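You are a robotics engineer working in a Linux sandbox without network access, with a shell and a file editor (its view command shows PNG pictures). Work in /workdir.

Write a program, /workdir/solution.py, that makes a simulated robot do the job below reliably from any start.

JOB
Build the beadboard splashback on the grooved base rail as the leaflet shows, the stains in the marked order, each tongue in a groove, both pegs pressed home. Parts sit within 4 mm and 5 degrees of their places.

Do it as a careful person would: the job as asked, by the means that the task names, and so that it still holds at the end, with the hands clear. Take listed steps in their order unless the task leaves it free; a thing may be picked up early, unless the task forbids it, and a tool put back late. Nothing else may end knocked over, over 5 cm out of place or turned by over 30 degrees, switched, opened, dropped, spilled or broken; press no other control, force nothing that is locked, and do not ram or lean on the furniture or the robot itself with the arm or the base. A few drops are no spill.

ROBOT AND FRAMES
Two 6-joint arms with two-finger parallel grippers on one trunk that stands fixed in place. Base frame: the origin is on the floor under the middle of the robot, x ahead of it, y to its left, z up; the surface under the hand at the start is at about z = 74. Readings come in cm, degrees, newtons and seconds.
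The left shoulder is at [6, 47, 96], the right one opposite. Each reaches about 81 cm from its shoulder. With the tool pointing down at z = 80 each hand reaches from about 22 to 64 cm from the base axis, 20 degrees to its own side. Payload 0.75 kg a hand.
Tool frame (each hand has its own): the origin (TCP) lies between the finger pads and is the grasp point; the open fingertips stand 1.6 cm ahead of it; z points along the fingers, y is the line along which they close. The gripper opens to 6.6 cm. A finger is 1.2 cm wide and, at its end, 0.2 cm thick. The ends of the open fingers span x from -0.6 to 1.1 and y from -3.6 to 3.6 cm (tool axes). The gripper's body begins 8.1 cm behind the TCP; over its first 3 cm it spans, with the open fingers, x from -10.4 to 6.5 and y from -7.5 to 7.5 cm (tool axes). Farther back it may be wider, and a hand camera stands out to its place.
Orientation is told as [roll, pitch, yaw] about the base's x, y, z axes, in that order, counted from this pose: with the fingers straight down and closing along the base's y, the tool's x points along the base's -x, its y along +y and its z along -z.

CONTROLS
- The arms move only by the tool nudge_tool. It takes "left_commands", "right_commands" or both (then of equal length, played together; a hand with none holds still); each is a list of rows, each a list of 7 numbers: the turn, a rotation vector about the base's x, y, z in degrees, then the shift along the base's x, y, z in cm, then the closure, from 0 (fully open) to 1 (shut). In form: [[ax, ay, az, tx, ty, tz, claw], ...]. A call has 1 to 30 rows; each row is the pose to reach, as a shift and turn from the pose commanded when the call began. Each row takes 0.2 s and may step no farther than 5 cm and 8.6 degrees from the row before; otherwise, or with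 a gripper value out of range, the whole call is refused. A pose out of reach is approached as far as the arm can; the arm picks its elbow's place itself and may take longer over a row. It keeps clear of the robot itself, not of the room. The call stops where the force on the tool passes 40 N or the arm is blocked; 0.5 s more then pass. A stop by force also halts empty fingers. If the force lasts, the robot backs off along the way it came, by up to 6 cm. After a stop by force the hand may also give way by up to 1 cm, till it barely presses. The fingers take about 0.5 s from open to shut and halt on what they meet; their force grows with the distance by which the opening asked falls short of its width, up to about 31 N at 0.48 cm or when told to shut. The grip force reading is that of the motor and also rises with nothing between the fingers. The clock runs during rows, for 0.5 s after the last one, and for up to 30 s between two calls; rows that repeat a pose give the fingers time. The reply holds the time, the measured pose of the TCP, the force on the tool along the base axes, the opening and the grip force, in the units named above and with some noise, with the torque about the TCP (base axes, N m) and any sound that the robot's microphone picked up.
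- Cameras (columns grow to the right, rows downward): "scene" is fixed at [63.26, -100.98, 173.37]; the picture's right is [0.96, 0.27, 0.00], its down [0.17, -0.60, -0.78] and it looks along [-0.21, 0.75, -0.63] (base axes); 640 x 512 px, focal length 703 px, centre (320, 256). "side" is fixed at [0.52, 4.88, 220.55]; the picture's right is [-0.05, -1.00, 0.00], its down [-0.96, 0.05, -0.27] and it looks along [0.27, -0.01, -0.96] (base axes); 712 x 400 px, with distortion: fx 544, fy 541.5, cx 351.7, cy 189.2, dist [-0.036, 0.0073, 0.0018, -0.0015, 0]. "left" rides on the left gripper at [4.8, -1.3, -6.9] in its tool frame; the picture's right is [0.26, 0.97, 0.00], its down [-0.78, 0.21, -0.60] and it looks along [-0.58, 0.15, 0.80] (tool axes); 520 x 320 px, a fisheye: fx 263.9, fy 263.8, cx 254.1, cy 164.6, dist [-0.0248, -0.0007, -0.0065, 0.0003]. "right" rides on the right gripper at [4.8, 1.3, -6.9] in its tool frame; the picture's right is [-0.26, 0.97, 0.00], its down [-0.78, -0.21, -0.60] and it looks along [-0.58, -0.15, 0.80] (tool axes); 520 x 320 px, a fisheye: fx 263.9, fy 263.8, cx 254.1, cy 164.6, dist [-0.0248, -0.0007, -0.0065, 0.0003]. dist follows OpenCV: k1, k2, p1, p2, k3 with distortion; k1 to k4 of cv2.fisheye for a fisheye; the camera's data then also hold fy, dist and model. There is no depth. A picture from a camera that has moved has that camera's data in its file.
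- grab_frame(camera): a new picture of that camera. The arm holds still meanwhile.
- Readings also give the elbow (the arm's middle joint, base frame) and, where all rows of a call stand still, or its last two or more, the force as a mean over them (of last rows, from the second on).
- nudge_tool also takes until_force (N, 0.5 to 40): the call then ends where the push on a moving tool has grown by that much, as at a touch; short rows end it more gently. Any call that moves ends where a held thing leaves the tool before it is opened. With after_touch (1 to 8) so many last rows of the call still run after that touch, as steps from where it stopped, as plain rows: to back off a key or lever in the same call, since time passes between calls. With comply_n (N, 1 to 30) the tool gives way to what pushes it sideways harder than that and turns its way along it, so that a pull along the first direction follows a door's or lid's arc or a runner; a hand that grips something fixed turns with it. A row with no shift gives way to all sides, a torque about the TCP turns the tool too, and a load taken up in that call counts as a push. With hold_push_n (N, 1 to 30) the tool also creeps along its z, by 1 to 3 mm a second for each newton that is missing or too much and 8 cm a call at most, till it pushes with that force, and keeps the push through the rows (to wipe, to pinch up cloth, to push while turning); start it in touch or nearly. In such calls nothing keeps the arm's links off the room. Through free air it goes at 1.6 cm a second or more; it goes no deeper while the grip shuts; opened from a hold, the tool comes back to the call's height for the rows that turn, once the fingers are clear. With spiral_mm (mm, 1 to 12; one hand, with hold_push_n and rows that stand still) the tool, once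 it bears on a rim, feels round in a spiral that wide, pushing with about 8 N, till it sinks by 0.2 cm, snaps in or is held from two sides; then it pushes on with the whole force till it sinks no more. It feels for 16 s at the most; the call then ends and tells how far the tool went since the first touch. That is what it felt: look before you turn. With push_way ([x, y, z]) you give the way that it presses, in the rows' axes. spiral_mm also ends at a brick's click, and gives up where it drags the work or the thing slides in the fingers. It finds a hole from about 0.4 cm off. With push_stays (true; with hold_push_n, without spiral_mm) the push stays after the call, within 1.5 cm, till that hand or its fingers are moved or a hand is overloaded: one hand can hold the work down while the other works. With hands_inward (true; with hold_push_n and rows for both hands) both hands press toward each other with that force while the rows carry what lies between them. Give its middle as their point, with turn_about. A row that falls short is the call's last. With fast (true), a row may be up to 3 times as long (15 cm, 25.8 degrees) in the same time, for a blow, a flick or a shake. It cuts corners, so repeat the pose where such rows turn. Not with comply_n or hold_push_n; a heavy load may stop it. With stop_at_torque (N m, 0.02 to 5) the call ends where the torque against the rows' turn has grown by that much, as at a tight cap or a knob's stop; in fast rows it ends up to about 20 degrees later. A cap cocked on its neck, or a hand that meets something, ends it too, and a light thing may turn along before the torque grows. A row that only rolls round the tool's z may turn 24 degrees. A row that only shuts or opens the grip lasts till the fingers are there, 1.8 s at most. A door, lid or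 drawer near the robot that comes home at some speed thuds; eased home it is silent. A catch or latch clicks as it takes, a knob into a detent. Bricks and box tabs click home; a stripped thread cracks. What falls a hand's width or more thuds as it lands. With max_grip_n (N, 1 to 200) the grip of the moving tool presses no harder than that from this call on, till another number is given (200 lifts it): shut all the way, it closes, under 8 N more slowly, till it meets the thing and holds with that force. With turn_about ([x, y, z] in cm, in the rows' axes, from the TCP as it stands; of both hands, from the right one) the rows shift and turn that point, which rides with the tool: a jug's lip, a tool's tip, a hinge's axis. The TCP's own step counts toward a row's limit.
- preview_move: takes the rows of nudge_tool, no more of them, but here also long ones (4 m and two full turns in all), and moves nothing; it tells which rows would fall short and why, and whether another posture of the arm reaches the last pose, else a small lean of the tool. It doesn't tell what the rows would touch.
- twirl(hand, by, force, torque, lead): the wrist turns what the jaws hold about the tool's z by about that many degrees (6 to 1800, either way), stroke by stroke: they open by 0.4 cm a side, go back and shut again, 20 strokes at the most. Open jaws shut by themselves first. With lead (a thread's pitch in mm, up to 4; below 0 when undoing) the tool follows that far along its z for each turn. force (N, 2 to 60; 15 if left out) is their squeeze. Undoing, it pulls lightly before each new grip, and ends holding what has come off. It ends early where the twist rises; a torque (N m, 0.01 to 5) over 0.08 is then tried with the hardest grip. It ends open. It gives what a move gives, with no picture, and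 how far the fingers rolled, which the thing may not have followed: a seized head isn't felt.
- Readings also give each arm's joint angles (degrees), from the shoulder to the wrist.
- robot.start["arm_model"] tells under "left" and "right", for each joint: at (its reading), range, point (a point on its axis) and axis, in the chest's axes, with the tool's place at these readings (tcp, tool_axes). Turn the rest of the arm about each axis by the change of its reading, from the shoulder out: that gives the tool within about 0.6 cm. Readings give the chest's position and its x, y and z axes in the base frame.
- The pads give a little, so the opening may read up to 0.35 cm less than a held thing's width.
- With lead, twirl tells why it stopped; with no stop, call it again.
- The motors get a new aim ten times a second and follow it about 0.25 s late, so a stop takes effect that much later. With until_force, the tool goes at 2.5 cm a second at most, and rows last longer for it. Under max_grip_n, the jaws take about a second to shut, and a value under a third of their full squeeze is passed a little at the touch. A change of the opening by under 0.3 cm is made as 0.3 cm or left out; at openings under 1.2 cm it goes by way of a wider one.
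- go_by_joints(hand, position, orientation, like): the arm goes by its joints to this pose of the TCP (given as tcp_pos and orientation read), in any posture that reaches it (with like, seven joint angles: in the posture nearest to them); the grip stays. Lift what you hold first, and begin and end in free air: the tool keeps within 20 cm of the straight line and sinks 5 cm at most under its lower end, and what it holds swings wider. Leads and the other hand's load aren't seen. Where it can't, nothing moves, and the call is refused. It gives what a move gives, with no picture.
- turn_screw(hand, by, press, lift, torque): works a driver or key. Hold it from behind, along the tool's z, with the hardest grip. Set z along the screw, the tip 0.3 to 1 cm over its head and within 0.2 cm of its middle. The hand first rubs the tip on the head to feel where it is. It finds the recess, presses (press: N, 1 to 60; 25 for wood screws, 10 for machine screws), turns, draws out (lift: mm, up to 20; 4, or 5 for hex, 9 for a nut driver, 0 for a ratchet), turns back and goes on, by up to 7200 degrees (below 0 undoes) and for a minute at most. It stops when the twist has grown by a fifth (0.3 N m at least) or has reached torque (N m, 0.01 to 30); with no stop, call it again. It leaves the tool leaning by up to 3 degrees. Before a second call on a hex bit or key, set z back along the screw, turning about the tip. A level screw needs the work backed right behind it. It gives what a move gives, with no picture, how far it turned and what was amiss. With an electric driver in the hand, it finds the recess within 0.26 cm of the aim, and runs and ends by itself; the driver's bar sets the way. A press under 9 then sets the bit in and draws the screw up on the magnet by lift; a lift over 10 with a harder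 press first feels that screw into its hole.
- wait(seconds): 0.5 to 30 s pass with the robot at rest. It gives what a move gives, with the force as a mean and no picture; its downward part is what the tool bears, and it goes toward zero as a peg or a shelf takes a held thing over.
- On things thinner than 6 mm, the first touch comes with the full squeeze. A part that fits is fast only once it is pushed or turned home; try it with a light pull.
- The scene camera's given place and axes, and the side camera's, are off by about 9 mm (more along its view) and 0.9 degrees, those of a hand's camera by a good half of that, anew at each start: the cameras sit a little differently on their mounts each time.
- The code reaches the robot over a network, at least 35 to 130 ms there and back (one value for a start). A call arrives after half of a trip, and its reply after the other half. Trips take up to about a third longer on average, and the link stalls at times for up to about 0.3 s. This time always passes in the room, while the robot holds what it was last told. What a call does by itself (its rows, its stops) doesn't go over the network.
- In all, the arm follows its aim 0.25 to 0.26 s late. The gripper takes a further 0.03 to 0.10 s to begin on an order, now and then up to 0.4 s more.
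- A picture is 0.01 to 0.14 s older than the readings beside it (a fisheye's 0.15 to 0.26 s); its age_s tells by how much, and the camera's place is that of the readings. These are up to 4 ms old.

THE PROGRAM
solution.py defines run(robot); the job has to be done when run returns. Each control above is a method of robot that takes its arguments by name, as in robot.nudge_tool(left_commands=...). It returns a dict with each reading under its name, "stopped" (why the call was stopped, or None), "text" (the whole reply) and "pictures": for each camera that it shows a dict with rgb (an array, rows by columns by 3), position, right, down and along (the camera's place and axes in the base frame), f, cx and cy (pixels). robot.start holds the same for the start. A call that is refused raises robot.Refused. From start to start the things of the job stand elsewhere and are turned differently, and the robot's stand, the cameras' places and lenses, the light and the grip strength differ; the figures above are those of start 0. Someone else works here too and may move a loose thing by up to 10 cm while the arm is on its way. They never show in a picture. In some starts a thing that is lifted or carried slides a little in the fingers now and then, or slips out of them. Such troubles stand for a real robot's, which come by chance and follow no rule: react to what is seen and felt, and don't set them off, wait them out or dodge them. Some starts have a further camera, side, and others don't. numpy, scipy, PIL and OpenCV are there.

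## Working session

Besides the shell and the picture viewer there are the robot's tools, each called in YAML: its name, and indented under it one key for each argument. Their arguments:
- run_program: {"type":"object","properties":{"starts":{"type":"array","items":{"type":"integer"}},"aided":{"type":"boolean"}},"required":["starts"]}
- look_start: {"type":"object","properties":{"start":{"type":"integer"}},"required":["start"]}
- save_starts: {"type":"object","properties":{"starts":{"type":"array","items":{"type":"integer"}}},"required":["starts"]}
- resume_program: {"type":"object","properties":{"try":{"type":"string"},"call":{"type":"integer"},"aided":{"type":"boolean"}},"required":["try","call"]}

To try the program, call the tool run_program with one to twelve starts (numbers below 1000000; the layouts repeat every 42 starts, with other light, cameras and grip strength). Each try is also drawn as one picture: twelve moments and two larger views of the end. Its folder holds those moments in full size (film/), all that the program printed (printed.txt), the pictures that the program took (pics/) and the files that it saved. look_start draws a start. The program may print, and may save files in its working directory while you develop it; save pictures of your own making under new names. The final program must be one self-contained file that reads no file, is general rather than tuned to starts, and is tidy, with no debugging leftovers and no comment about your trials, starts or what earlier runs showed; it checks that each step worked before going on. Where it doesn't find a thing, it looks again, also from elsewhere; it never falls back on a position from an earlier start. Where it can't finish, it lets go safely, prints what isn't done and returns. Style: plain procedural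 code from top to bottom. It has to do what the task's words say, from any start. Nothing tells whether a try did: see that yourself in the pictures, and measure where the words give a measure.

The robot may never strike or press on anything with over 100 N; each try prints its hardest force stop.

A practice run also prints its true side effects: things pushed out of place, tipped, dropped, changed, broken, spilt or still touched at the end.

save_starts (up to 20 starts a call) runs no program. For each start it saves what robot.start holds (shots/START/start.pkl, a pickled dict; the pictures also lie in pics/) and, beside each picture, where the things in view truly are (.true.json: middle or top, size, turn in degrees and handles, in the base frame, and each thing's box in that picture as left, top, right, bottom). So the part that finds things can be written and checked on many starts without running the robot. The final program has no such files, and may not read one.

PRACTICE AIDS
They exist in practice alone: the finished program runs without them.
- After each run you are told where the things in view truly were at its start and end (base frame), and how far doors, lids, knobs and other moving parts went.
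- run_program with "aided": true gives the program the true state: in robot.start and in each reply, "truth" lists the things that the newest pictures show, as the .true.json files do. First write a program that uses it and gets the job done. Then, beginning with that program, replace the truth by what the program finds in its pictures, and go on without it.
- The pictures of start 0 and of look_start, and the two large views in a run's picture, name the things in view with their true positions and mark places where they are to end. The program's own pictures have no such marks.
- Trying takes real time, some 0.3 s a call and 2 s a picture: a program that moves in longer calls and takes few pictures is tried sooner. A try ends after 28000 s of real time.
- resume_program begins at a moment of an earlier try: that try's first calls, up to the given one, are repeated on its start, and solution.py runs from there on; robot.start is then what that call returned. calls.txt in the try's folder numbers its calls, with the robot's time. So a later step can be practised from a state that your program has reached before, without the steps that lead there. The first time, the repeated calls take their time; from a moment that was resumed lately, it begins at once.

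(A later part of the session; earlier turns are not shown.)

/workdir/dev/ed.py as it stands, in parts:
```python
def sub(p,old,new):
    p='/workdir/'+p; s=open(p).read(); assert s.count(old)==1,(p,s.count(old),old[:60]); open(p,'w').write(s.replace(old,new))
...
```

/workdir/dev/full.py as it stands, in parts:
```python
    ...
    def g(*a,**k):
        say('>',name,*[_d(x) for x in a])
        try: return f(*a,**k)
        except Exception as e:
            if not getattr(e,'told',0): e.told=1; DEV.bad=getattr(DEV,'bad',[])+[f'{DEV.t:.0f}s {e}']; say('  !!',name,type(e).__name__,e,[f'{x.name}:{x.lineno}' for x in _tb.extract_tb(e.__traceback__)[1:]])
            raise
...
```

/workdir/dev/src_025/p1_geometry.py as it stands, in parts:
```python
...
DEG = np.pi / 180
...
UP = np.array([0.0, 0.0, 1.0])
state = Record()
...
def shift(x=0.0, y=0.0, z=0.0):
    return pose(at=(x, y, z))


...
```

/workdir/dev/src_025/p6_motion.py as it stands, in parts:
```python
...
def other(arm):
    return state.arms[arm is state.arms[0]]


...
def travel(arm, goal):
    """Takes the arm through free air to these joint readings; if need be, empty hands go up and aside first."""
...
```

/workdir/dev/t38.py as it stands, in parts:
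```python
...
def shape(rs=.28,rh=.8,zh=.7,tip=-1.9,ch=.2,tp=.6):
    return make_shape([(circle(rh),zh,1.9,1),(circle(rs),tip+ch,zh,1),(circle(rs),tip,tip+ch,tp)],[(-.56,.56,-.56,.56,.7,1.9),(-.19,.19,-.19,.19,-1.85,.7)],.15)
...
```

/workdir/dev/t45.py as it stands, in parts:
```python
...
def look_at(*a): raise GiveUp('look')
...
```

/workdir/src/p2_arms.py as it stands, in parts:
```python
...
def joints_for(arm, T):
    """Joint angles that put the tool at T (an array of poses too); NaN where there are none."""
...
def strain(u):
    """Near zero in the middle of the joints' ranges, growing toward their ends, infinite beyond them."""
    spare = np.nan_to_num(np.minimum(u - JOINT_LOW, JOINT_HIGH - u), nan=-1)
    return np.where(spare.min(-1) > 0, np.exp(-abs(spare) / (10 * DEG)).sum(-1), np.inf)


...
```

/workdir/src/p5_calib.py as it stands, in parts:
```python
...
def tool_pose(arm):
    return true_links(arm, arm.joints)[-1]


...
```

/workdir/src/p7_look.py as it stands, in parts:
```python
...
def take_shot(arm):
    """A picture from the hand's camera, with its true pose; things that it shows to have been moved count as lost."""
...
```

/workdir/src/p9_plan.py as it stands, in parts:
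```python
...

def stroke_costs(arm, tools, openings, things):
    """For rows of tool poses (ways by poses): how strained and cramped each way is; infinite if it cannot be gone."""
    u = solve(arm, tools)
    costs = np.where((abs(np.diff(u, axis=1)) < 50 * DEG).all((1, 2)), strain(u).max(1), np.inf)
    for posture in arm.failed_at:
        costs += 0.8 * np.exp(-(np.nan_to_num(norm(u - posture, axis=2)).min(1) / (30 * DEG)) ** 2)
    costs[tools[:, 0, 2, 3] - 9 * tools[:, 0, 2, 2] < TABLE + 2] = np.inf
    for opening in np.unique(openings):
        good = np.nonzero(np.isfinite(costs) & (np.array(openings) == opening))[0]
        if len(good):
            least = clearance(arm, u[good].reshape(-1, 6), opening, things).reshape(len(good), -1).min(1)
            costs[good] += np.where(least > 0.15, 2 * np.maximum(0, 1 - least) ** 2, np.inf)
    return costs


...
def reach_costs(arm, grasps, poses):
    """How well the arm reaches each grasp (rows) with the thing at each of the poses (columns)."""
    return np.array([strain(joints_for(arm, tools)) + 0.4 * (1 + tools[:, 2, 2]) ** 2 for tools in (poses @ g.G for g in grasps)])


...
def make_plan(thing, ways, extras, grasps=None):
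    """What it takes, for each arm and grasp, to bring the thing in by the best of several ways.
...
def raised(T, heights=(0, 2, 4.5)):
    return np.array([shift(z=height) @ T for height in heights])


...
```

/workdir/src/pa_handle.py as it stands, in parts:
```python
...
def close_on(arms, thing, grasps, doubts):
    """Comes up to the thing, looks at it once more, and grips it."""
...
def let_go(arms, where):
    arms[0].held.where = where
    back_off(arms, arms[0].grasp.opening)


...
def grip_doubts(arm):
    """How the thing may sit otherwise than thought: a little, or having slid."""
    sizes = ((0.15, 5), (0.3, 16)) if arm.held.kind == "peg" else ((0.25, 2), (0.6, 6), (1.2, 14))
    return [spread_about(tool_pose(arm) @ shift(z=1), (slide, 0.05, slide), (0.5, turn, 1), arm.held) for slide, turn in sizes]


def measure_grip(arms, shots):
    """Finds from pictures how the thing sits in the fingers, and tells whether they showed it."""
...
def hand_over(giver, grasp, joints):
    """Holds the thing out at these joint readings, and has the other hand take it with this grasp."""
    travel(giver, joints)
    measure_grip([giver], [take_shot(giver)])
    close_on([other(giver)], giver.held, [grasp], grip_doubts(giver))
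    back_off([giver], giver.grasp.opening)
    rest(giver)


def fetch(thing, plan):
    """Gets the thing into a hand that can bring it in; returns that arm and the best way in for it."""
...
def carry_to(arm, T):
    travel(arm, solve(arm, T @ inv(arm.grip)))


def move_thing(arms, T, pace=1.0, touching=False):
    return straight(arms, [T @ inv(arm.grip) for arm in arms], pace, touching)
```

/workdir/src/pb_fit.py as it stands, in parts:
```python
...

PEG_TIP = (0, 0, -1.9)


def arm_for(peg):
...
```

```bash
cd /workdir; sed -n 291,545p src/pb_fit.py
```

```text
    shots = []
    for aside in (-2.5, 2.5):
        move_thing([arm], shift(*aside * tool_pose(arm)[:3, 1] * (1, 1, 0)) @ way[-1])
        shots.append(take_shot(arm))
    for shot in shots:
        shot.T = true_links(arm, shot.joints)[-1] @ camera_mount(arm)
    return pose(way[0, :3, :3], find_hole(shots, hole_of(arm)) - 0.7 * UP)


def steady_at(arm, T):
    """Brings the held peg's tip exactly to where it is at the pose T, always from the same side; returns the aim for that."""
    aim, side = T, 0.5 * tool_pose(arm)[:3, 1] * (1, 1, 0)
    for _ in range(5):
        for offset in (side + UP, 0.4 * UP, 0 * UP):
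            move_thing([arm], shift(*offset) @ aim, 0.5, touching=True)
        miss = apply(arm.held.T, PEG_TIP) - apply(T, PEG_TIP)
        if norm(miss[:2]) < 0.05:
            break
        aim = shift(*-0.8 * miss) @ aim
    return aim


def start_peg(peg, arm):
    """Sets the held peg into the arm's own hole; feels for it with light touches along the camera's line of sight."""
    rest(other(arm))
    home = sight_hole(peg, arm)
    across = unit(tool_pose(arm)[:3, 1] * (1, 1, 0))
    for along, aside in ((0, 0), (0.2, 0), (-0.2, 0), (0.4, 0), (-0.4, 0), (0.1, 0.15), (-0.1, -0.15), (-0.1, 0.15), (0.1, -0.15)):
        spot = shift(*along * np.cross(across, UP) + aside * across) @ home
        aim = steady_at(arm, shift(z=2.9) @ spot)
        if follow([arm], raised(aim, (-1.5, -0.9, 0)), 0.35) or peg.T[2, 3] < home[2, 3] + 1.95:
            break
        move_thing([arm], shift(z=3.8) @ spot, 0.7)
        measure_peg(arm, take_shot(arm))
        if off_place(peg.T, home)[2] > 12:
            raise Setback("the peg has turned in the fingers")
    else:
        raise Setback("the peg misses its hole")
    let_go([arm], "panel")
    peg.T = shift(z=1.4) @ home


def set_peg(peg):
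    """Sets the peg into its hole and presses it home."""
    arm = arm_for(peg)
    if peg.where == "table":
        take_peg(peg, arm)
    if peg.where == "hand":
        start_peg(peg, arm)
    home = shift(z=TABLE + CAP_TOP - 0.7 - peg.T[2, 3]) @ peg.T
    for force in (22, 26, 30):
        press_down(peg, apply(home, [0, 0, 1.9]), force)
        peg.T = home
        _, height, _ = inspect(peg, home, [look_at(arm, home[:3, 3] + UP, (0, -1, 0.2), 13, peg)])
        if height < 0.15:
            return
    raise Setback("a peg does not go home")


# ---------------------------------------------------------------- laying things ready

def once_built(thing):
    """What will be in the way of handling the thing when the panel stands."""
    return [t for t in obstacles(thing) if t.where == "fixed" or (t.kind, t.where) == ("peg", "table")] + [
        Record(T=in_panel(0, 0, -2.3 * (thing.kind == "cap")), shape=SHAPES["panel"], kind="panel", where="panel")]


def as_lying(thing):
    return thing.T if thing.where == "table" else in_panel(0) @ RESTING[thing.kind][0]


def moved_to(T, places):
    """The poses of a thing that lies at T when it is moved to these places (x, y, degrees turned)."""
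    poses = spin(2, places[:, 2] * DEG) @ pose(T[:3, :3])
    poses[:, :3, 3] = apply(state.fixture.T, np.c_[places[:, :2], np.full(len(places), T[2, 3] - TABLE)])
    return poses


def room_for(thing, poses, things):
    points = apply(poses, thing.shape.skin)
    return room(points, np.zeros(points.shape[1]), things)


def pick_costs(thing, things):
    return np.array([handling_costs(arm, thing, GRASPS[thing.kind], raised(thing.T), things) for arm in state.arms])


def lay_down(thing, spots, costs, judge=None):
    """Moves a thing that lies on the table, or is held, to the best of these spots; judge adds to the cost of a spot."""
    if thing.where == "hand":
        arm = holders()[0]
        grasps = [holding(arm)]
        moves = reach_costs(arm, grasps, spots)[None]
    else:
        make_room(thing)
        picks = pick_costs(thing, obstacles(thing))
        chosen = np.unique([k for row in picks for k in np.argsort(row)[:30] if np.isfinite(row[k])])
        grasps = [GRASPS[thing.kind][k] for k in chosen]
        moves = [row[chosen, None] + reach_costs(arm, grasps, spots) for arm, row in zip(state.arms, picks) if grasps]
    if not grasps or not len(spots):
        raise Setback(f"the {thing.kind} cannot be laid ready")
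    best = np.argsort(costs + np.min(moves, (0, 1)))[:50]
    extras = costs[best] + [judge(T) if judge else 0 for T in spots[best]]
    arm, way = fetch(thing, make_plan(thing, [raised(shift(z=0.1) @ T) for T in spots[best]], extras, grasps))
    carry_to(arm, way[-1])
    move_thing([arm], way[0], 0.7, touching=True)
    let_go([arm], "table")
    thing.T = shift(z=-0.1) @ way[0]
    if refit([take_shot(arm)], thing, lying_doubts(thing)) < 0.5:
        thing.where = "lost"
    if thing.where == "lost":
        search(thing)


def park_post(post, kept_free):
    """Lays a post near the table's front, clear of what is to be kept free."""
    lying = as_lying(post)
    askew = np.arctan2(lying[0, 2], lying[1, 2]) / DEG
    spots = moved_to(lying, grid(np.arange(-21, 22, 2), np.arange(-24, -17, 1.5), askew + np.array([-8, 0, 8, 172, 180, 188])))
    spots = spots[(room_for(post, spots, obstacles(post)) > 1) & (room_for(post, spots, kept_free) > 2.8)]
    lay_down(post, spots, 0.1 * norm(spots[:, :3, 3] - post.T[:3, 3], axis=1))


def park_peg(peg, kept_free=()):
    """Lays the peg in front of the rail, if it can where the arm on its hole's side will take it."""
    spots = moved_to(as_lying(peg), grid(np.arange(-26, 27, 2), np.arange(-24, -7, 1.25), np.arange(0, 360, 30)))
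    least = room_for(peg, spots, obstacles(peg) + list(kept_free))
    spots, least = spots[least > 1.3], least[least > 1.3]
    upright = [g for g in HEAD_GRASPS if g.G[1, 2] < -0.7 and abs(g.G[1, 1]) < 0.1 and g.G[2, 2] < -0.4]
    near_panel = np.maximum(0, 12 + apply(inv(state.fixture.T), spots[:, :3, 3])[:, 1])
    arm, later = arm_for(peg), once_built(peg)
    inserting = peg_costs(arm, peg, later)
    lay_down(peg, spots, np.minimum(reach_costs(arm, upright, spots).min(0), 4) + 0.4 * near_panel + AMPLE - least,
             lambda T: min((inserting + handling_costs(arm, peg, HEAD_GRASPS, raised(T), later)).min(), 5))


def crowding(cap, spots):
    """For each loose thing (rows), at which of these spots the cap would keep the fingers from it."""
    loose = [thing for thing in obstacles(cap) if thing.where == "table"]
    return loose, np.array([room_for(cap, spots, [thing]) < (1.3 if thing.kind == "peg" else 2.4)
                            for thing in loose]).reshape(-1, len(spots))


def park_cap(cap):
    """Lays the cap in front of the rail, where both hands can take it beside the standing panel; clears that place first."""
    lying = as_lying(cap) @ spin(2, np.pi * (as_lying(cap)[:3, 0] @ cap.T[:3, 0] < 0))
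    askew = gap(cap_way(lying)[-1], lying)[5] / DEG
    spots = moved_to(lying, grid((-3.4, -2, 0, 2, 3.4), np.arange(-15, -10, 1.0), askew + np.array([-3, 0, 3])))
    later = [thing for thing in once_built(cap) if thing.where != "table"]
    costs = np.array([min(cap_grasps(cap, cap_way(T), later)[1], 20) for T in spots])
    loose, crowded = crowding(cap, spots)
    best = np.argmin(costs + 2 * crowded.sum(0))
    for thing, in_the_way in zip(loose, crowded[:, best]):
        if in_the_way and cap.where == "table":
            attempt(park_peg if thing.kind == "peg" else park_post, thing, [Record(T=spots[best], shape=cap.shape)])
    free = room_for(cap, spots, obstacles(cap)) > 0.7
    lay_down(cap, spots[free], (costs + 10 * crowding(cap, spots)[1].sum(0))[free])


def make_room(thing):
    """Where a loose neighbour keeps the fingers from a lying thing, moves that neighbour away."""
    for neighbour in obstacles(thing):
        if (thing.where == neighbour.where == "table" and np.isinf(pick_costs(thing, obstacles(thing)).min())
                and np.isfinite(pick_costs(thing, obstacles(thing, neighbour)).min())):
            moves = grid(np.arange(-9, 10, 1.5), np.arange(-9, 10, 1.5), (-4, 0, 4))
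            spots = moved_to(neighbour.T, moves + (inv(state.fixture.T) @ neighbour.T)[:3, 3] * (1, 1, 0))
            free = (room_for(neighbour, spots, obstacles(neighbour)) > 0.7) & (room_for(neighbour, spots, [thing]) > 2.8)
            lay_down(neighbour, spots[free], 0.2 * norm(moves[free], axis=1))


def sweeps_for(peg):
    """Ways of an upright board that shift the peg toward where a hand can take it, and how poor each outcome is.

    The board's face pushes the peg, or its tongue ploughs the peg aside, as from close by the rail.
    """
    x, y, _ = apply(inv(state.fixture.T), apply(peg.T, [0, 0, 0.5]))
    strokes = []
    if abs(y) < 5.4 and abs(x) < 26:
        for way, slant in grid((-1, 1), (35, 45)):
            blade = spin(2, np.arctan2(-np.sign(y) * np.sin(slant * DEG), way * np.cos(slant * DEG))) @ shift(-2.4)
            ends = [shift(x + way * along, 2.55 * np.sign(y)) @ blade for along in (-3.3, 7.5)]
            strokes.append((*ends, (x + 3 * way, 7 * np.sign(y)), -3))
    for heading, length, aside, flip in grid(np.arange(0, 360, 20) * DEG, (4, 8), (-1, 0, 1), (-0.5, 0.5)):
        frame = shift(x, y) @ spin(2, heading)
        ends = [frame @ shift(along, aside) @ spin(2, flip * np.pi) for along in (-3.8, length - 1.6)]
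        strokes.append((*ends, apply(frame, [length, 0, 0])[:2], 0.5 * abs(aside)))
    for heading, side, beyond in grid(np.arange(0, 360, 15) * DEG, (-1, 1), (1.1, 2)):
        frame = shift(x, y) @ spin(2, heading)
        ends = [frame @ shift(along, -side * beyond) @ spin(2, -side * 45 * DEG) @ shift(-2.4) for along in (-2.3, 7.5)]
        strokes.append((*ends, apply(frame, [3, 3 * side, 0])[:2], 2.5 - 0.5 * beyond))
    ways, costs = [], []
    for start, end, (x, y), cost in strokes:
        start, end = (in_panel(0, 0, 8.35) @ T for T in (start, end))
        way = np.array([shift(z=5.5) @ end, end, start, shift(z=5.5) @ start])
        swept = apply(between(start, end, 2), SHAPES["board"].skin)
        if room(swept, np.zeros(swept.shape[1]), [t for t in obstacles(peg) if t.where != "hand"]).min() > 0.1:
            spot = in_panel(x, y, 0.8)[:3, 3]
            far = min(norm((spot - arm.shoulder)[:2]) for arm in state.arms)
            free = 3 + room(spot[None, None], np.array([3.0]), [t for t in obstacles(peg) if t.where != "hand"])[0]
            ways.append(way)
            costs.append(cost + 0.6 * max(far - 60, 0) + 1.2 * max(5.5 - free, 0) + 3 * max(-22 - y, 0))
    if not ways:
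        raise GiveUp("a peg lies where it cannot be swept from")
    best = np.argsort(costs)[:16]
    return [ways[k] for k in best], np.array(costs)[best] - min(costs)


def sweep_peg(board, peg):
    """Sweeps a peg that no hand can take with a board's lower end, stroke by stroke, till one can."""
    for _ in range(7):
        if pick_costs(peg, [t for t in obstacles(peg) if t.where != "hand"]).min() < 4:
            return
        arm, way = fetch(board, make_plan(board, *sweeps_for(peg)))
        hold_over(arm, way)
        make_way(arm, way @ inv(arm.grip))
        for T in way[-2::-1]:
            move_thing([arm], T, 0.5, touching=True)
        peg.T, peg.where = way[1], "lost"
        search(peg)
    raise GiveUp("a peg lies where no hand can take it")


def rack_again(board):
    """Puts the board back into a rack: leaning, one corner first, which then finds the end of the slot."""
    if board.where == "rack":
        return
    stations = ((0, 0, 0), (0, 1.2, 0), (0.3, 2.0, 4), (0.3, 1.9, 10), (-0.7, 1.9, 10), (-0.7, 3.2, 10), (-0.7, 5, 10))
    ways = [np.array([slot @ shift(end * (2.4 + x), 0, height - 8) @ spin(1, end * lean * DEG) @ shift(-2.4 * end, 0, 8)
                      for x, height, lean in stations]) for slot in free_slots() for end in (-1, 1)]
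    arm, way = fetch(board, make_plan(board, ways, np.zeros(len(ways))))
    lower_in(arm, way, "rack")
    board.T = way[0]


def set_aside(thing):
    """Frees the hand: a board goes back into a rack, anything else onto a clear spot of the table."""
    if thing.kind == "board":
        return rack_again(thing)
    places = grid(np.arange(-24, 25, 3), np.arange(-23, -7, 2), np.arange(0, 360, 15))
    spots = np.concatenate([moved_to(in_panel(0) @ resting, places) for resting in RESTING[thing.kind]])
    least = room_for(thing, spots, obstacles(thing))
    lay_down(thing, spots[least > 1], AMPLE - least[least > 1])


def put_down(arms):
    """Lowers what the hands hold till it rests on something, and lets go."""
    thing = arms[0].held
    poses = raised(thing.T, -np.arange(0, 60, 0.2))
    rests = (room_for(thing, poses, obstacles(thing)) < 0) | (apply(poses, thing.shape.skin)[..., 2].min(1) < TABLE)
    move_thing(arms, poses[rests.argmax()], touching=True)
    let_go(arms, "lost")
```

```bash
cd /workdir; cat dev/hooks.py | head -90; grep -n "no route\|slipped" runs/02[5-7]_start*/log.txt | cut -c1-220 | head -30
```

```text
# ---- development hooks
import pickle as _pk, os as _os
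np.set_printoptions(precision=2,suppress=True,linewidth=220)
D6=np.r_[1,1,1,1/DEG,1/DEG,1/DEG]
DEV=Record(n=0,t=0,truth={},calls=0,fits=[],quiet=False)
def P6(T,ref): return untwist(inv(ref)@T)*D6
_LOG=open('log.txt','w')
def say(*a): print(f'[{DEV.t:.0f}s c{DEV.calls}]',*a,flush=True,file=_LOG)
class Spy:
    def __init__(s,r): s.r=r; s.start=r.start; s.Refused=r.Refused; s.note(r.start)
    def note(s,r):
        DEV.t=r.get('t',DEV.t); DEV.last=r
        if 'truth' in r: DEV.tr=r['truth']
    def __getattr__(s,k):
        f=getattr(s.r,k)
        def g(*a,**kw):
            DEV.calls+=1; r=f(*a,**kw); s.note(r)
            if r.get('stopped'): say('STOP',r['stopped'])
            if any(w in r['text'] for w in('short','reach','itself','clear')): say('TEXT',[l for l in r['text'].split('\n') if ' ' in l.split(':')[0] and not l.startswith(('left_','right_','chest'))])
            if 'sound' in r: say('SOUND',r['sound'])
            return r
        return g
def truth_pose(x):
    n=x['name']; a=x['yaw']*DEG; c=x['centre']
    if 'board' in n: return 'board',shift(*c)@spin(2,a)
    if 'post' in n: return n,shift(*c)@spin(2,a)@spin(0,np.pi/2)@shift(-.2*(n[0]=='t'))
    if 'cap' in n: return 'cap',shift(*c)@spin(2,a)
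    if 'peg' in n: return 'peg',shift(*c)@spin(2,a)@spin(0,np.pi/2)
    return None,None
def drawn(shot,things,sc=1.5):
    im=np.clip(shot.rgb[...,::-1],0,255).astype(np.uint8)
    im[shot.for_edges==0,0]=np.minimum(im[shot.for_edges==0,0].astype(int)+35,255)
    im=cv2.resize(im,None,fx=sc,fy=sc,interpolation=cv2.INTER_CUBIC)
    for t in things:
        P,uv,n,plain,w=outline(shot,t)
        for u,s in zip(uv,plain): cv2.circle(im,tuple(int(x) for x in ((u+.5)*sc-.5)*16),10,(0,0,255) if t.kind=='fixture' else (0,255,0) if s else (255,80,0),-1,cv2.LINE_AA,4)
    return im
def dump(shot,things,tag):
    DEV.n+=1; im=drawn(shot,things); cv2.putText(im,f'{DEV.n} {tag}',(5,18),0,.55,(0,255,255),1,cv2.LINE_AA); cv2.imwrite(f'f{DEV.n:03d}.jpg',im,[1,88]); return DEV.n
_fit=fit_outline
def fit_outline(shots,thing,mover,cov):
    T0=mover.T.copy(); r=_fit(shots,thing,mover,cov)
    if mover is thing and thing.kind!='fixture' and not DEV.quiet:
        ns=[dump(s,[state.fixture,thing],f'{thing.kind} {r.share:.2f}') for s in shots]
        say('fit',thing.kind,thing.where,ns,f'{r.share:.2f} L{r.length:.0f}',P6(thing.T,T0))
    return r
def truth_near(thing):
    DEV.tr=[]; state.robot.grab_frame(camera='scene')
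    c=[x for x in DEV.tr if thing.kind.split()[-1] in x['name']]
    if not c: return None
    x=min(c,key=lambda x:norm(x['centre']-thing.T[:3,3])); return apply(inv(state.fixture.T),x['centre']),x['yaw'],x['tilt']
def save_state(name):
    r=state.robot; state.robot=None; _pk.dump((state,DEV.calls),open(name+'.pkl','wb')); state.robot=r; say('saved',name)
def load_state(path,robot):
    s,n=_pk.load(open(path,'rb')); vars(state).update(vars(s)); state.robot=Spy(robot); DEV.calls=n
def begin_aided(robot):
    state.robot=Spy(robot); st=robot.start
    state.arms=[make_arm(st,h) for h in('left','right')]
    for a in state.arms: begin_calibration(a,st['pictures'][a.name])
    s=int(_os.getcwd().split('start')[-1].split('_')[0])%42
    import json; tr=json.load(open(f'/workdir/shots/{s}/pics/000_side.true.json'))['things']
    b=np.array([x['centre'] for x in tr if 'board' in x['name']]); dx=round(b[:,0].min()-29.8); dy=round(b[:,1].max()-35.5)
    state.things=[]; state.fixture=add_thing('fixture',shift(49.5+dx,-1+dy,74)@spin(2,-np.pi/2),'fixed')
    for x in tr:
        k,T=truth_pose(x)
        if k: add_thing(k,T,'rack' if k=='board' else 'table').stain=x['name'].split()[0]
def report(arm,tag,ref):
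    say(tag,'thing',P6(arm.held.T,ref) if arm.held else P6(tool_pose(arm),ref),'err',gap(tool_pose(arm),aimed_pose(arm))*D6,'F',arm.wrench[:3],'w',arm.width)
ORDER='bare honey bare honey walnut walnut honey bare honey bare'.split()
def pick_board(i):
    c=[b for b in state.things if b.kind=='board' and b.where=='rack' and b.stain==ORDER[i]]
    return min(c,key=lambda b:(np.sign(apply(inv(state.fixture.T),b.T[:3,3])[0])*(1 if i<5 else -1),b.T[0,3]))
def panel_truth():
    DEV.tr=[]; state.robot.grab_frame(camera='scene'); o=[]
    for x in DEV.tr:
        p=apply(inv(state.fixture.T),x['centre'])
        if abs(p[1])<2.5 and abs(p[0])<28: o.append((round(p[0],1),round(p[1],1),round(p[2],1),x['name'][:2],x['yaw'],x['tilt']))
    return ' '.join(f'{n}({a},{b},{c}|{y:.0f},{t})' for a,b,c,n,y,t in sorted(o))
runs/025_start44/log.txt:141:[828s c338]   no route left [-48.82  40.71  57.76  38.61  55.74 -68.11] [-50.69  64.78  50.75  71.64  40.29 139.75] [ 0.39 -3.56]
runs/025_start50/log.txt:108:[654s c278]   no route left [ -20.46   33.6    58.22  -11.87   82.94 -108.95] [-48.23  51.14  73.72  61.38  62.33  89.45] [ 3.   -5.68]
runs/025_start50/log.txt:121:[730s c308]   no route left [ -25.01   38.07   50.52  -11.17   85.26 -114.19] [-51.35  57.72  60.1   57.71  68.42  94.39] [ 3.   -5.96]
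runs/025_start50/log.txt:134:[807s c338]   no route left [ -28.89   45.11   38.18  -11.12   89.28 -119.68] [ -54.37   55.11   71.76   79.77   54.03 -110.04] [ 3.   -4.05]
runs/025_start50/log.txt:151:[902s c375]   no route left [-65.05  25.08  97.58  73.79  43.2  -33.09] [ -56.46   60.4    60.51   75.02   57.26 -103.56] [3.   0.35]
runs/025_start50/log.txt:326:[1825s c787]   !! start_peg Setback the peg slipped out of the fingers ['start_peg:1792', 'carry_to:1542', 'travel:852', 'glide:831', 'send:809']
runs/025_start59/log.txt:66:[320s c148]   no route left [ -17.85   32.07   61.09  -19.08   80.74 -107.41] [-46.11  50.07  74.22  54.35  61.19 -90.17] [ 3.   -6.29]
runs/025_start59/log.txt:79:[381s c176]   no route left [ -22.37   37.15   51.73  -18.81   83.9  -113.17] [-49.41  56.06  62.43  50.99  66.75  93.52] [ 3.   -6.52]
runs/025_start59/log.txt:92:[460s c206]   no route left [ -26.73   43.51   41.52  -18.08   87.39 -118.08] [ -52.51   53.68   73.67   73.59   52.89 -111.35] [ 2.56 -3.95]
runs/025_start59/log.txt:108:[546s c239]   no route right [43.09 58.99 55.41 34.66 21.48  5.32] [ 87.6   64.28  40.53 -78.78  95.26 -25.72] [0.85 2.99]
runs/025_start59/log.txt:112:[564s c245]   no route left [-17.63  -8.84  85.95  -0.42  84.99   0.39] [ -54.69   58.9    62.41   68.61   56.14 -104.78] [ 3.   -3.21]
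runs/025_start66/log.txt:150:[1109s c476]   no route left [-12.67  42.56  47.48 -26.36  84.08 -98.28] [-44.6   58.33  58.73  59.53  64.16 101.1 ] [ 2.68 -6.1 ]
runs/025_start66/log.txt:163:[1186s c506]   no route left [ -17.38   46.55   40.84  -25.09   84.4  -104.02] [ -47.01   54.68   72.55   84.19   48.5  -106.79] [ 2.21 -1.46]
runs/025_start66/log.txt:176:[1245s c534]   no route left [-42.21  40.1   51.38  23.96  67.6  -43.8 ] [-51.53  64.73  51.25  73.82  54.97 -93.97] [ 2.27 -4.77]
runs/025_start74/log.txt:65:[282s c129]   no route left [ -5.16  38.26  55.77 -32.48  81.26 -96.66] [-39.53  50.16  75.1   60.41  54.66  88.62] [ 2.61 -5.38]
runs/025_start74/log.txt:91:[412s c194]   no route left [ -16.65   42.34   43.19  -16.32   85.49 -112.39] [-43.05  55.67  63.63  56.3   60.19  92.83] [ 2.95 -5.89]
runs/025_start74/log.txt:104:[484s c223]   no route left [-15.59  43.66  44.96 -30.19  80.38  71.36] [ -45.57   52.57   76.43   81.68   45.47 -115.66] [ 2.55 -1.47]
runs/025_start74/log.txt:265:[1166s c494]   no route right [  44.16   51.99   78.25 -101.89   29.65  124.85] [ 80.22  51.93  70.21 -83.23  92.33 -31.99] [-2.02  2.21]
runs/025_start74/log.txt:372:[1733s c724]   no route right [  14.14   38.63   81.66   98.48   61.46 -121.59] [  44.58   34.75   92.32 -120.6    55.02  134.64] [ 0.6  -4.66]
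runs/025_start74/log.txt:399:[1875s c767]   no route right [  14.39   37.37   80.37   91.98   58.85 -116.72] [  44.55   33.29   92.07 -116.05   51.41  131.54] [ 0.65 -4.18]
runs/025_start83/log.txt:75:[366s c153]   no route left [-23.24  25.37  70.19  -2.59  85.79  68.52] [-45.07  50.82  71.95  44.71  80.6  -74.37] [ 3.   -4.72]
runs/025_start83/log.txt:88:[433s c182]   no route left [ -19.8    23.36   75.73  -17.37   77.69 -106.68] [-46.1   45.9   76.29  40.34  67.12 -73.35] [ 2.89 -4.71]
runs/025_start83/log.txt:101:[497s c210]   no route left [ -25.09   27.06   68.77  -16.15   79.6  -111.4 ] [-52.75  51.03  72.48  53.63  69.12 -90.81] [ 3.   -5.13]
runs/025_start83/log.txt:114:[560s c238]   no route left [-68.57  18.09 114.75  83.33  53.45 -30.93] [ -61.06   63.16   53.85   66.09   65.53 -100.04] [ 3.   -0.73]
runs/025_start83/log.txt:129:[629s c266]   no route left [ -32.98   37.44   51.26  -15.49   84.05 -122.78] [ -58.97   55.76   69.56   71.12   61.15 -108.36] [ 2.94 -5.95]
runs/025_start83/log.txt:300:[1507s c620]   no route right [  16.18   31.79   95.93   89.7    74.24 -124.58] [  56.32   32.41  109.75 -129.7    78.53  151.22] [ 0.68 -3.95]
runs/025_start83/log.txt:307:[1544s c635]   no route right [  63.33   39.29  115.3  -125.96   91.91  159.78] [35.21 27.63 64.39  2.24 74.48 94.16] [ 2.62 -0.7 ]
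runs/025_start94/log.txt:160:[807s c424]   no route left [ -29.98   43.89   45.38  -23.12   75.13 -113.13] [-56.27  56.46  68.98  86.65  40.52 129.13] [ 2.63 -3.91]
runs/026_start12/log.txt:58:[216s c88]   !! hand_over Setback the grooved post slipped out of the fingers ['hand_over:1531', 'travel:856', 'glide:2454', 'glide:835', 'send:813']
runs/026_start3/log.txt:82:[444s c172]   !! pick_up Setback the grooved post slipped out of the fingers ['pick_up:1491', 'straight:874', 'glide:2454', 'glide:835', 'send:813']
```

```bash
cd /workdir; cat dev/mockall.sh; cat dev/mock.py | head -120; cat dev/t46.py
```

```text
export OMP_NUM_THREADS=1 OPENBLAS_NUM_THREADS=1
cd /workdir; echo "$@" | tr ' ' '\n' | xargs -P2 -n1 python3 dev/mock.py 2>&1
exec(open('/workdir/dev/common.py').read())
import os
LOG=[]; N=Record(calls=0,shots=0)
def send(arms,paths,touching=False,**o):
    N.calls+=1
    for a,p in zip(arms,paths):
        if not np.isfinite(p).all(): raise Setback('a pose is out of reach')
        assert len(p)<=30
        a.joints=a.aim=p[-1]
        a.width=a.opening if a.opening>0 else (a.want if a.want else 0)
        if a.opening>0: a.want=None
    for a in state.arms:
        if a.held: a.held.T=tool_pose(a)@a.grip
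    return {'stopped':None}
_close=close_on
def close_on(arms,thing,grasps,d):
    global set_fingers
    sf=set_fingers
    def f(ar,o):
        for a,g in zip(arms,grasps): a.want=g.thickness-.1
        sf(ar,o)
    set_fingers=f
    try: _close(arms,thing,grasps,d)
    finally: set_fingers=sf
    LOG.append(''.join(a.name[0] for a in arms))
def take_shot(arm): N.shots+=1; return Record(joints=arm.joints)
def refit(*a,**k): return 1
def find_hole(s,n): return n[:3,3]
def measure_peg(*a): pass
def groove_shade(s,t,side): return 1 if side<0 else 0
def search(thing):
    if thing.kind=='peg' and thing.T[2,3]>80:
        T=thing.T; w=N.way; d=unit(w[1,:3,3]-w[2,:3,3]); n=T[:3,1]*np.sign(T[:3,1]@d); c=T[:3,3]+1.4*n
        if n@d<.9: c=T[:3,3]-2.4*T[:3,0]+2*n
        thing.T=shift(c[0],c[1],74.8)@spin(2,np.random.uniform(0,6.28))@LYING; LOG.append(f'sw{apply(inv(state.fixture.T),c)[:2].round()}')
    thing.where='table'
_ho=hold_over
def hold_over(arm,way): N.way=way; _ho(arm,way)
def take_stock(): return 'bare honey bare honey walnut walnut honey bare honey bare'.split()
_rec=recover
def recover(afresh): LOG.append('!'+str(LAST[0])[:45]+'!'); _rec(afresh)
LAST=[None]
def wrap(name):
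    f=globals()[name]
    def g(*a,**k):
        LOG.append({'stand_post':'|P','set_board':'|','put_cap':'|C','set_peg':'|G','park_cap':'parkC','park_peg':'parkG','park_post':'parkP','sweep_peg':'SW','rack_again':'RA'}[name])
        try: return f(*a,**k)
        except Setback as e:
            LAST[0]=e
            if os.environ.get('TB'): import traceback; traceback.print_exc(); sys.exit()
            raise
    globals()[name]=g
for n in('stand_post','set_board','put_cap','set_peg','park_cap','park_post','park_peg','sweep_peg','rack_again'): wrap(n)
_li=lower_in
def lower_in(arm,way,*a):
    if arm.held.kind=='board' and not a:
        g=((inv(state.fixture.T)@way[0])[0,3]-board_x(sum(b.where=='panel' for b in things_of('board'))))
        if g>2: LOG.append(f'g{g:.0f}')
    _li(arm,way,*a)
class R: Refused=KeyError
def peg_axis_fix(s):
    rs=np.random.default_rng(s+int(os.environ.get('SEED',0)))
    for p in things_of('peg'): p.T=shift(*p.T[:3,3])@spin(2,rs.uniform(0,6.28))@LYING
    l=[x for x in truth_of(s) if x['name']=='leaflet']
    for c in('scene','left','right'):
        l+=[x for x in json.load(open(f'/workdir/shots/{s}/pics/000_{c}.true.json'))['things'] if x['name']=='leaflet']
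    if l: add_thing('leaflet',shift(*l[0]['centre'][:2],74)@spin(2,l[0]['yaw']*DEG)@shift(y=-9.65)@spin(0,-30*DEG),'fixed')
def all_truth(s):
    out=[]
    for c in('side','scene','left','right'):
        for x in json.load(open(f'/workdir/shots/{s}/pics/000_{c}.true.json'))['things']:
            if not any(y['centre']==x['centre'] for y in out): out.append(x)
    return out
truth_of=all_truth
if __name__=='__main__':
  for s in map(int,sys.argv[1:]):
    d=fake_world(s); peg_axis_fix(s); state.robot=R; LOG.clear(); N.calls=N.shots=0; t0=time.time()
    for a in state.arms: a.want=None
    steps=list(range(15))
    try: build(steps); r='OK'
    except (GiveUp,Setback) as e: r=f'FAIL {steps[:1]} {e}'
    except Exception as e: import traceback; r='CRASH '+traceback.format_exc()[-300:]
    print(s,d,r,' '.join(LOG).replace(' |','|').replace('| ','|')[:330],N.calls,N.shots,f'{time.time()-t0:.0f}s',__import__('resource').getrusage(0).ru_maxrss//1024,flush=True)
import sys,re,glob
for f in sorted(glob.glob(f'/workdir/runs/{sys.argv[1]}_*/log.txt')):
    print(f.split('/')[3]); o=''
    for l in open(f):
        t=l.split('] ',1)[1].strip() if '] ' in l else ''
        if t.startswith('peggrasp'): o+=f' <{t[9:]}>'
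        if t.startswith('> start_peg'): print(o); o='  '+l.split()[0]+t.split()[-1][0]; inp=1
        if t.startswith('hole'): o+=' H'+re.sub(r'\s+',' ',t[5:t.index(']')+1])
        if t.startswith('fit peg hand'): m=re.search(r'\[(\d+)\] ([\d.]+) L(\d+)',t); o+=f' f{m[1]}:{m[2][1:]}' if m else ''
        if t.startswith('steady'): v=re.findall(r'-?\d+\.\d*',t); o+=f' s{(float(v[0])**2+float(v[1])**2)**.5:.2f}/{float(v[-1]):.0f}'
        if t.startswith('follow') and ' s' in o[-12:]: v=re.findall(r'-?\d+\.\d*',t); o+=f' {t[7]}{v[2]}'
        if t.startswith('TRIAL'): o+=' OK'
        if t.startswith('!!') and '_Done' not in t: o+=' !'+t.split('Setback')[-1][5:22]
    print(o)
```

```bash
cd /workdir; grep -n "no route\|slipped" runs/02[67]_start*/log.txt | cut -c1-200 | sed -n 3,30p; grep -n -B12 -A3 "slipped" runs/027_start7/log.txt | cut -c1-200 | tail -30
```

```text
(no output)
```

```bash
cd /workdir; ls runs/027_start7 | grep -v "^f[0-9]" | head; grep -n "!!" runs/027_start7/log.txt | cut -c1-220 | head -8; grep -n -B14 -m1 "nowhere" runs/027_start7/log.txt | cut -c1-200
```

```text
calls.txt
film
film.png
log.txt
pics
printed.txt
s01.pkl
s02.pkl
s03.pkl
s04.pkl
92:[421s c194]   !! start_peg _Done  ['start_peg:1901', 'f:2488']
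151:[584s c326]   !! start_peg Setback the peg has turned in the fingers ['start_peg:1898']
165:[637s c366]   !! start_peg _Done  ['start_peg:1901', 'f:2488']
189:[701s c405]   !! start_peg _Done  ['start_peg:1901', 'f:2488']
208:[760s c439]   !! start_peg _Done  ['start_peg:1901', 'f:2488']
213:[768s c443]   !! lay_down Setback the peg cannot be brought in as it is held ['lay_down:1966', 'fetch:1561']
228:[814s c481]   !! start_peg Setback the peg has turned in the fingers ['start_peg:1898']
232:[814s c481]   !! lay_down Setback the peg cannot be brought in as it is held ['lay_down:1966', 'fetch:1561']
260-[915s c557]   follow False [ 0.02  0.13  1.12  0.03 -0.58  0.02] [-0.3  0.4  6.8]
261-[915s c558]   truth (array([23.55, -0.33, 21.7 ]), 145.0, 2)
262-[917s c560] fit peg hand [114] 1.00 L55 [ 0.    0.04  0.01 -0.42  0.04 -0.21]
263-[924s c566]   steady [ 0.01  0.01 -0.06] aim [ 0.11 -0.11 -0.03] tilt 0.2797653546548726
264-[926s c568]   follow True [-0.05  0.09  0.29  0.24 -0.34  0.14] [-0.9  0.3  5. ]
265-[926s c569]   truth (array([23.55, -0.03, 20.8 ]), 145.0, 1)
266-[926s c569]   !! start_peg _Done  ['start_peg:1901', 'f:2488']
267-[926s c570] TRIAL right [23.96  0.18 20.82] (array([23.55, -0.03, 20.8 ]), 145.0, 1)
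268-[929s c572] fit peg hand [115] 0.94 L59 [ 0.01  0.   -0.    0.35 -0.13 -0.15]
269-[934s c573] STOP stopped in row 15 (right hand): the held thing left the tool; the commanded pose is now the measured one
270-[934s c573] > recover
271-[937s c575] > search peg@[ 39.6 -14.6  38.7]
272-[952s c582] find peg@[ 39.6 -14.6  38.7] False [116]
273-[1009s c610] find peg@[ 39.6 -14.6  38.7] False [117]
274:[1009s c610]   !! search Setback the peg is nowhere to be seen ['search:2166']
```

```bash
cd /workdir; cat dev/ed.py; cat > /tmp/e1.py <<'EOF'
exec(open('/workdir/dev/ed.py').read())
sub('src/pa_handle.py','''    """Holds the thing out at these joint readings, and has the other hand take it with this grasp."""
    travel(giver, joints)
    measure_grip([giver], [take_shot(giver)])
    close_on([other(giver)], giver.held, [grasp], grip_doubts(giver))
''','''    """Holds the thing out at these joint readings; the other hand looks at it from the side, and takes it with this grasp."""
    thing, taker = giver.held, other(giver)
    travel(giver, joints)
    own = take_shot(giver)
    side = tool_pose(giver)[:3, 1]
    side *= np.sign(side @ (taker.shoulder + 20 * UP - thing.T[:3, 3]))
    measure_grip([giver], [own, look_at(taker, thing.T[:3, 3], side @ state.fixture.T[:3, :3], 22, thing)])
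    close_on([taker], thing, [grasp], grip_doubts(giver)[:1])
''')
sub('src/p9_plan.py','''def stroke_costs(arm, tools, openings, things):''','''def ill_omen(arm, u):
    """A cost for joint readings like those at which the present step has already failed."""
    return sum((0.8 * np.exp(-(np.nan_to_num(norm(u - posture, axis=-1)) / (30 * DEG)) ** 2) for posture in arm.failed_at),
               np.zeros(u.shape[:-1]))


def stroke_costs(arm, tools, openings, things):''')
sub('src/p9_plan.py','''    costs = np.where((abs(np.diff(u, axis=1)) < 50 * DEG).all((1, 2)), strain(u).max(1), np.inf)
    for posture in arm.failed_at:
        costs += 0.8 * np.exp(-(np.nan_to_num(norm(u - posture, axis=2)).min(1) / (30 * DEG)) ** 2)
''','''    costs = np.where((abs(np.diff(u, axis=1)) < 50 * DEG).all((1, 2)), strain(u).max(1) + ill_omen(arm, u).max(1), np.inf)
''')
sub('src/p9_plan.py','''    return np.array([strain(joints_for(arm, tools)) + 0.4 * (1 + tools[:, 2, 2]) ** 2 for tools in (poses @ g.G for g in grasps)])
''','''    costs = []
    for grasp in grasps:
        tools = poses @ grasp.G
        u = joints_for(arm, tools)
        costs.append(strain(u) + ill_omen(arm, u) + 0.4 * (1 + tools[:, 2, 2]) ** 2)
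    return np.array(costs)
''')
sub('src/pb_fit.py','''    best = np.argsort(costs + np.min(moves, (0, 1)))[:50]
    extras = costs[best] + [judge(T) if judge else 0 for T in spots[best]]
    arm, way = fetch(thing, make_plan(thing, [raised(shift(z=0.1) @ T) for T in spots[best]], extras, grasps))
    carry_to(arm, way[-1])
    move_thing([arm], way[0], 0.7, touching=True)
    let_go([arm], "table")
    thing.T = shift(z=-0.1) @ way[0]
''','''    best = np.argsort(costs + np.min(moves, (0, 1)))[:50]
    extras = costs[best] + [judge(T) if judge else 0 for T in spots[best]]
    heights = np.array([0.1, 0.4, 0.9] if thing.kind == "peg" or thing.where == "hand" else [0.1])
    ways = [raised(T, (height, 2, 4.5)) for T in spots[best] for height in heights]
    arm, way = fetch(thing, make_plan(thing, ways, np.add.outer(extras, 6 * (heights - 0.1)).ravel(), grasps))
    carry_to(arm, way[-1])
    move_thing([arm], way[0], 0.7, touching=True)
    let_go([arm], "table")
    thing.T = shift(z=-4.5) @ way[-1]
''')
sub('src/pb_fit.py','''((0, 0), (0.2, 0), (-0.2, 0), (0.4, 0), (-0.4, 0), (0.1, 0.15), (-0.1, -0.15), (-0.1, 0.15), (0.1, -0.15)):''','''PEG_TOUCHES:''')
sub('src/pb_fit.py','''PEG_TIP = (0, 0, -1.9)
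''','''PEG_TIP = (0, 0, -1.9)
PEG_TOUCHES = ((0.12, 0), (0.34, 0), (-0.08, 0), (0.22, 0.16), (0.22, -0.16), (0, 0.16), (0, -0.16), (0.55, 0), (-0.28, 0))
''')
EOF
python3 /tmp/e1.py && dev/mk.sh dev/full.py && time dev/mockall.sh 0 8 24 17
```

```text
def sub(p,old,new):
    p='/workdir/'+p; s=open(p).read(); assert s.count(old)==1,(p,s.count(old),old[:60]); open(p,'w').write(s.replace(old,new))
def span(p,a,b,new):
    p='/workdir/'+p; s=open(p).read(); i=s.index(a); j=s.index(b,i+1) if b else len(s); open(p,'w').write(s[:i]+new+s[j:])
0 (0, 0) OK parkG l parkG r|P r l|l|l|l|r|l g3|r|r|r|l r g3|r|P l r|C lr|G l|G r 416 89 66s 256
8 (5, 5) OK SW l r l sw[-11.   8.] RA r l parkG l SW r l sw[-1.  7.] sw[-9. 10.] sw[-16.  10.] RA r parkG l|P l r l|l|l|l|r g15|l g3|r g3|r|r|l r g3|r|P l r|C lr|G l|G r 576 126 92s 234
24 (10, 5) OK SW l sw[-20.   8.] sw[-23.   8.] RA parkG l parkG r|P l r l|l|l|l g3|r g15|l g3|r g15|r g10|r g3|l r g3|r|P l r|C lr|G l|G r 470 101 73s 190
17 (5, 5) OK parkG l SW l sw[-14.   7.] RA parkG l|P r l|l|l|l|r g15|l g3|r g3|r|r|l r g3|r|P l r|C lr|G l|G r 443 95 61s 236
real	2m35.596s
user	4m35.819s
sys	0m3.250s
```

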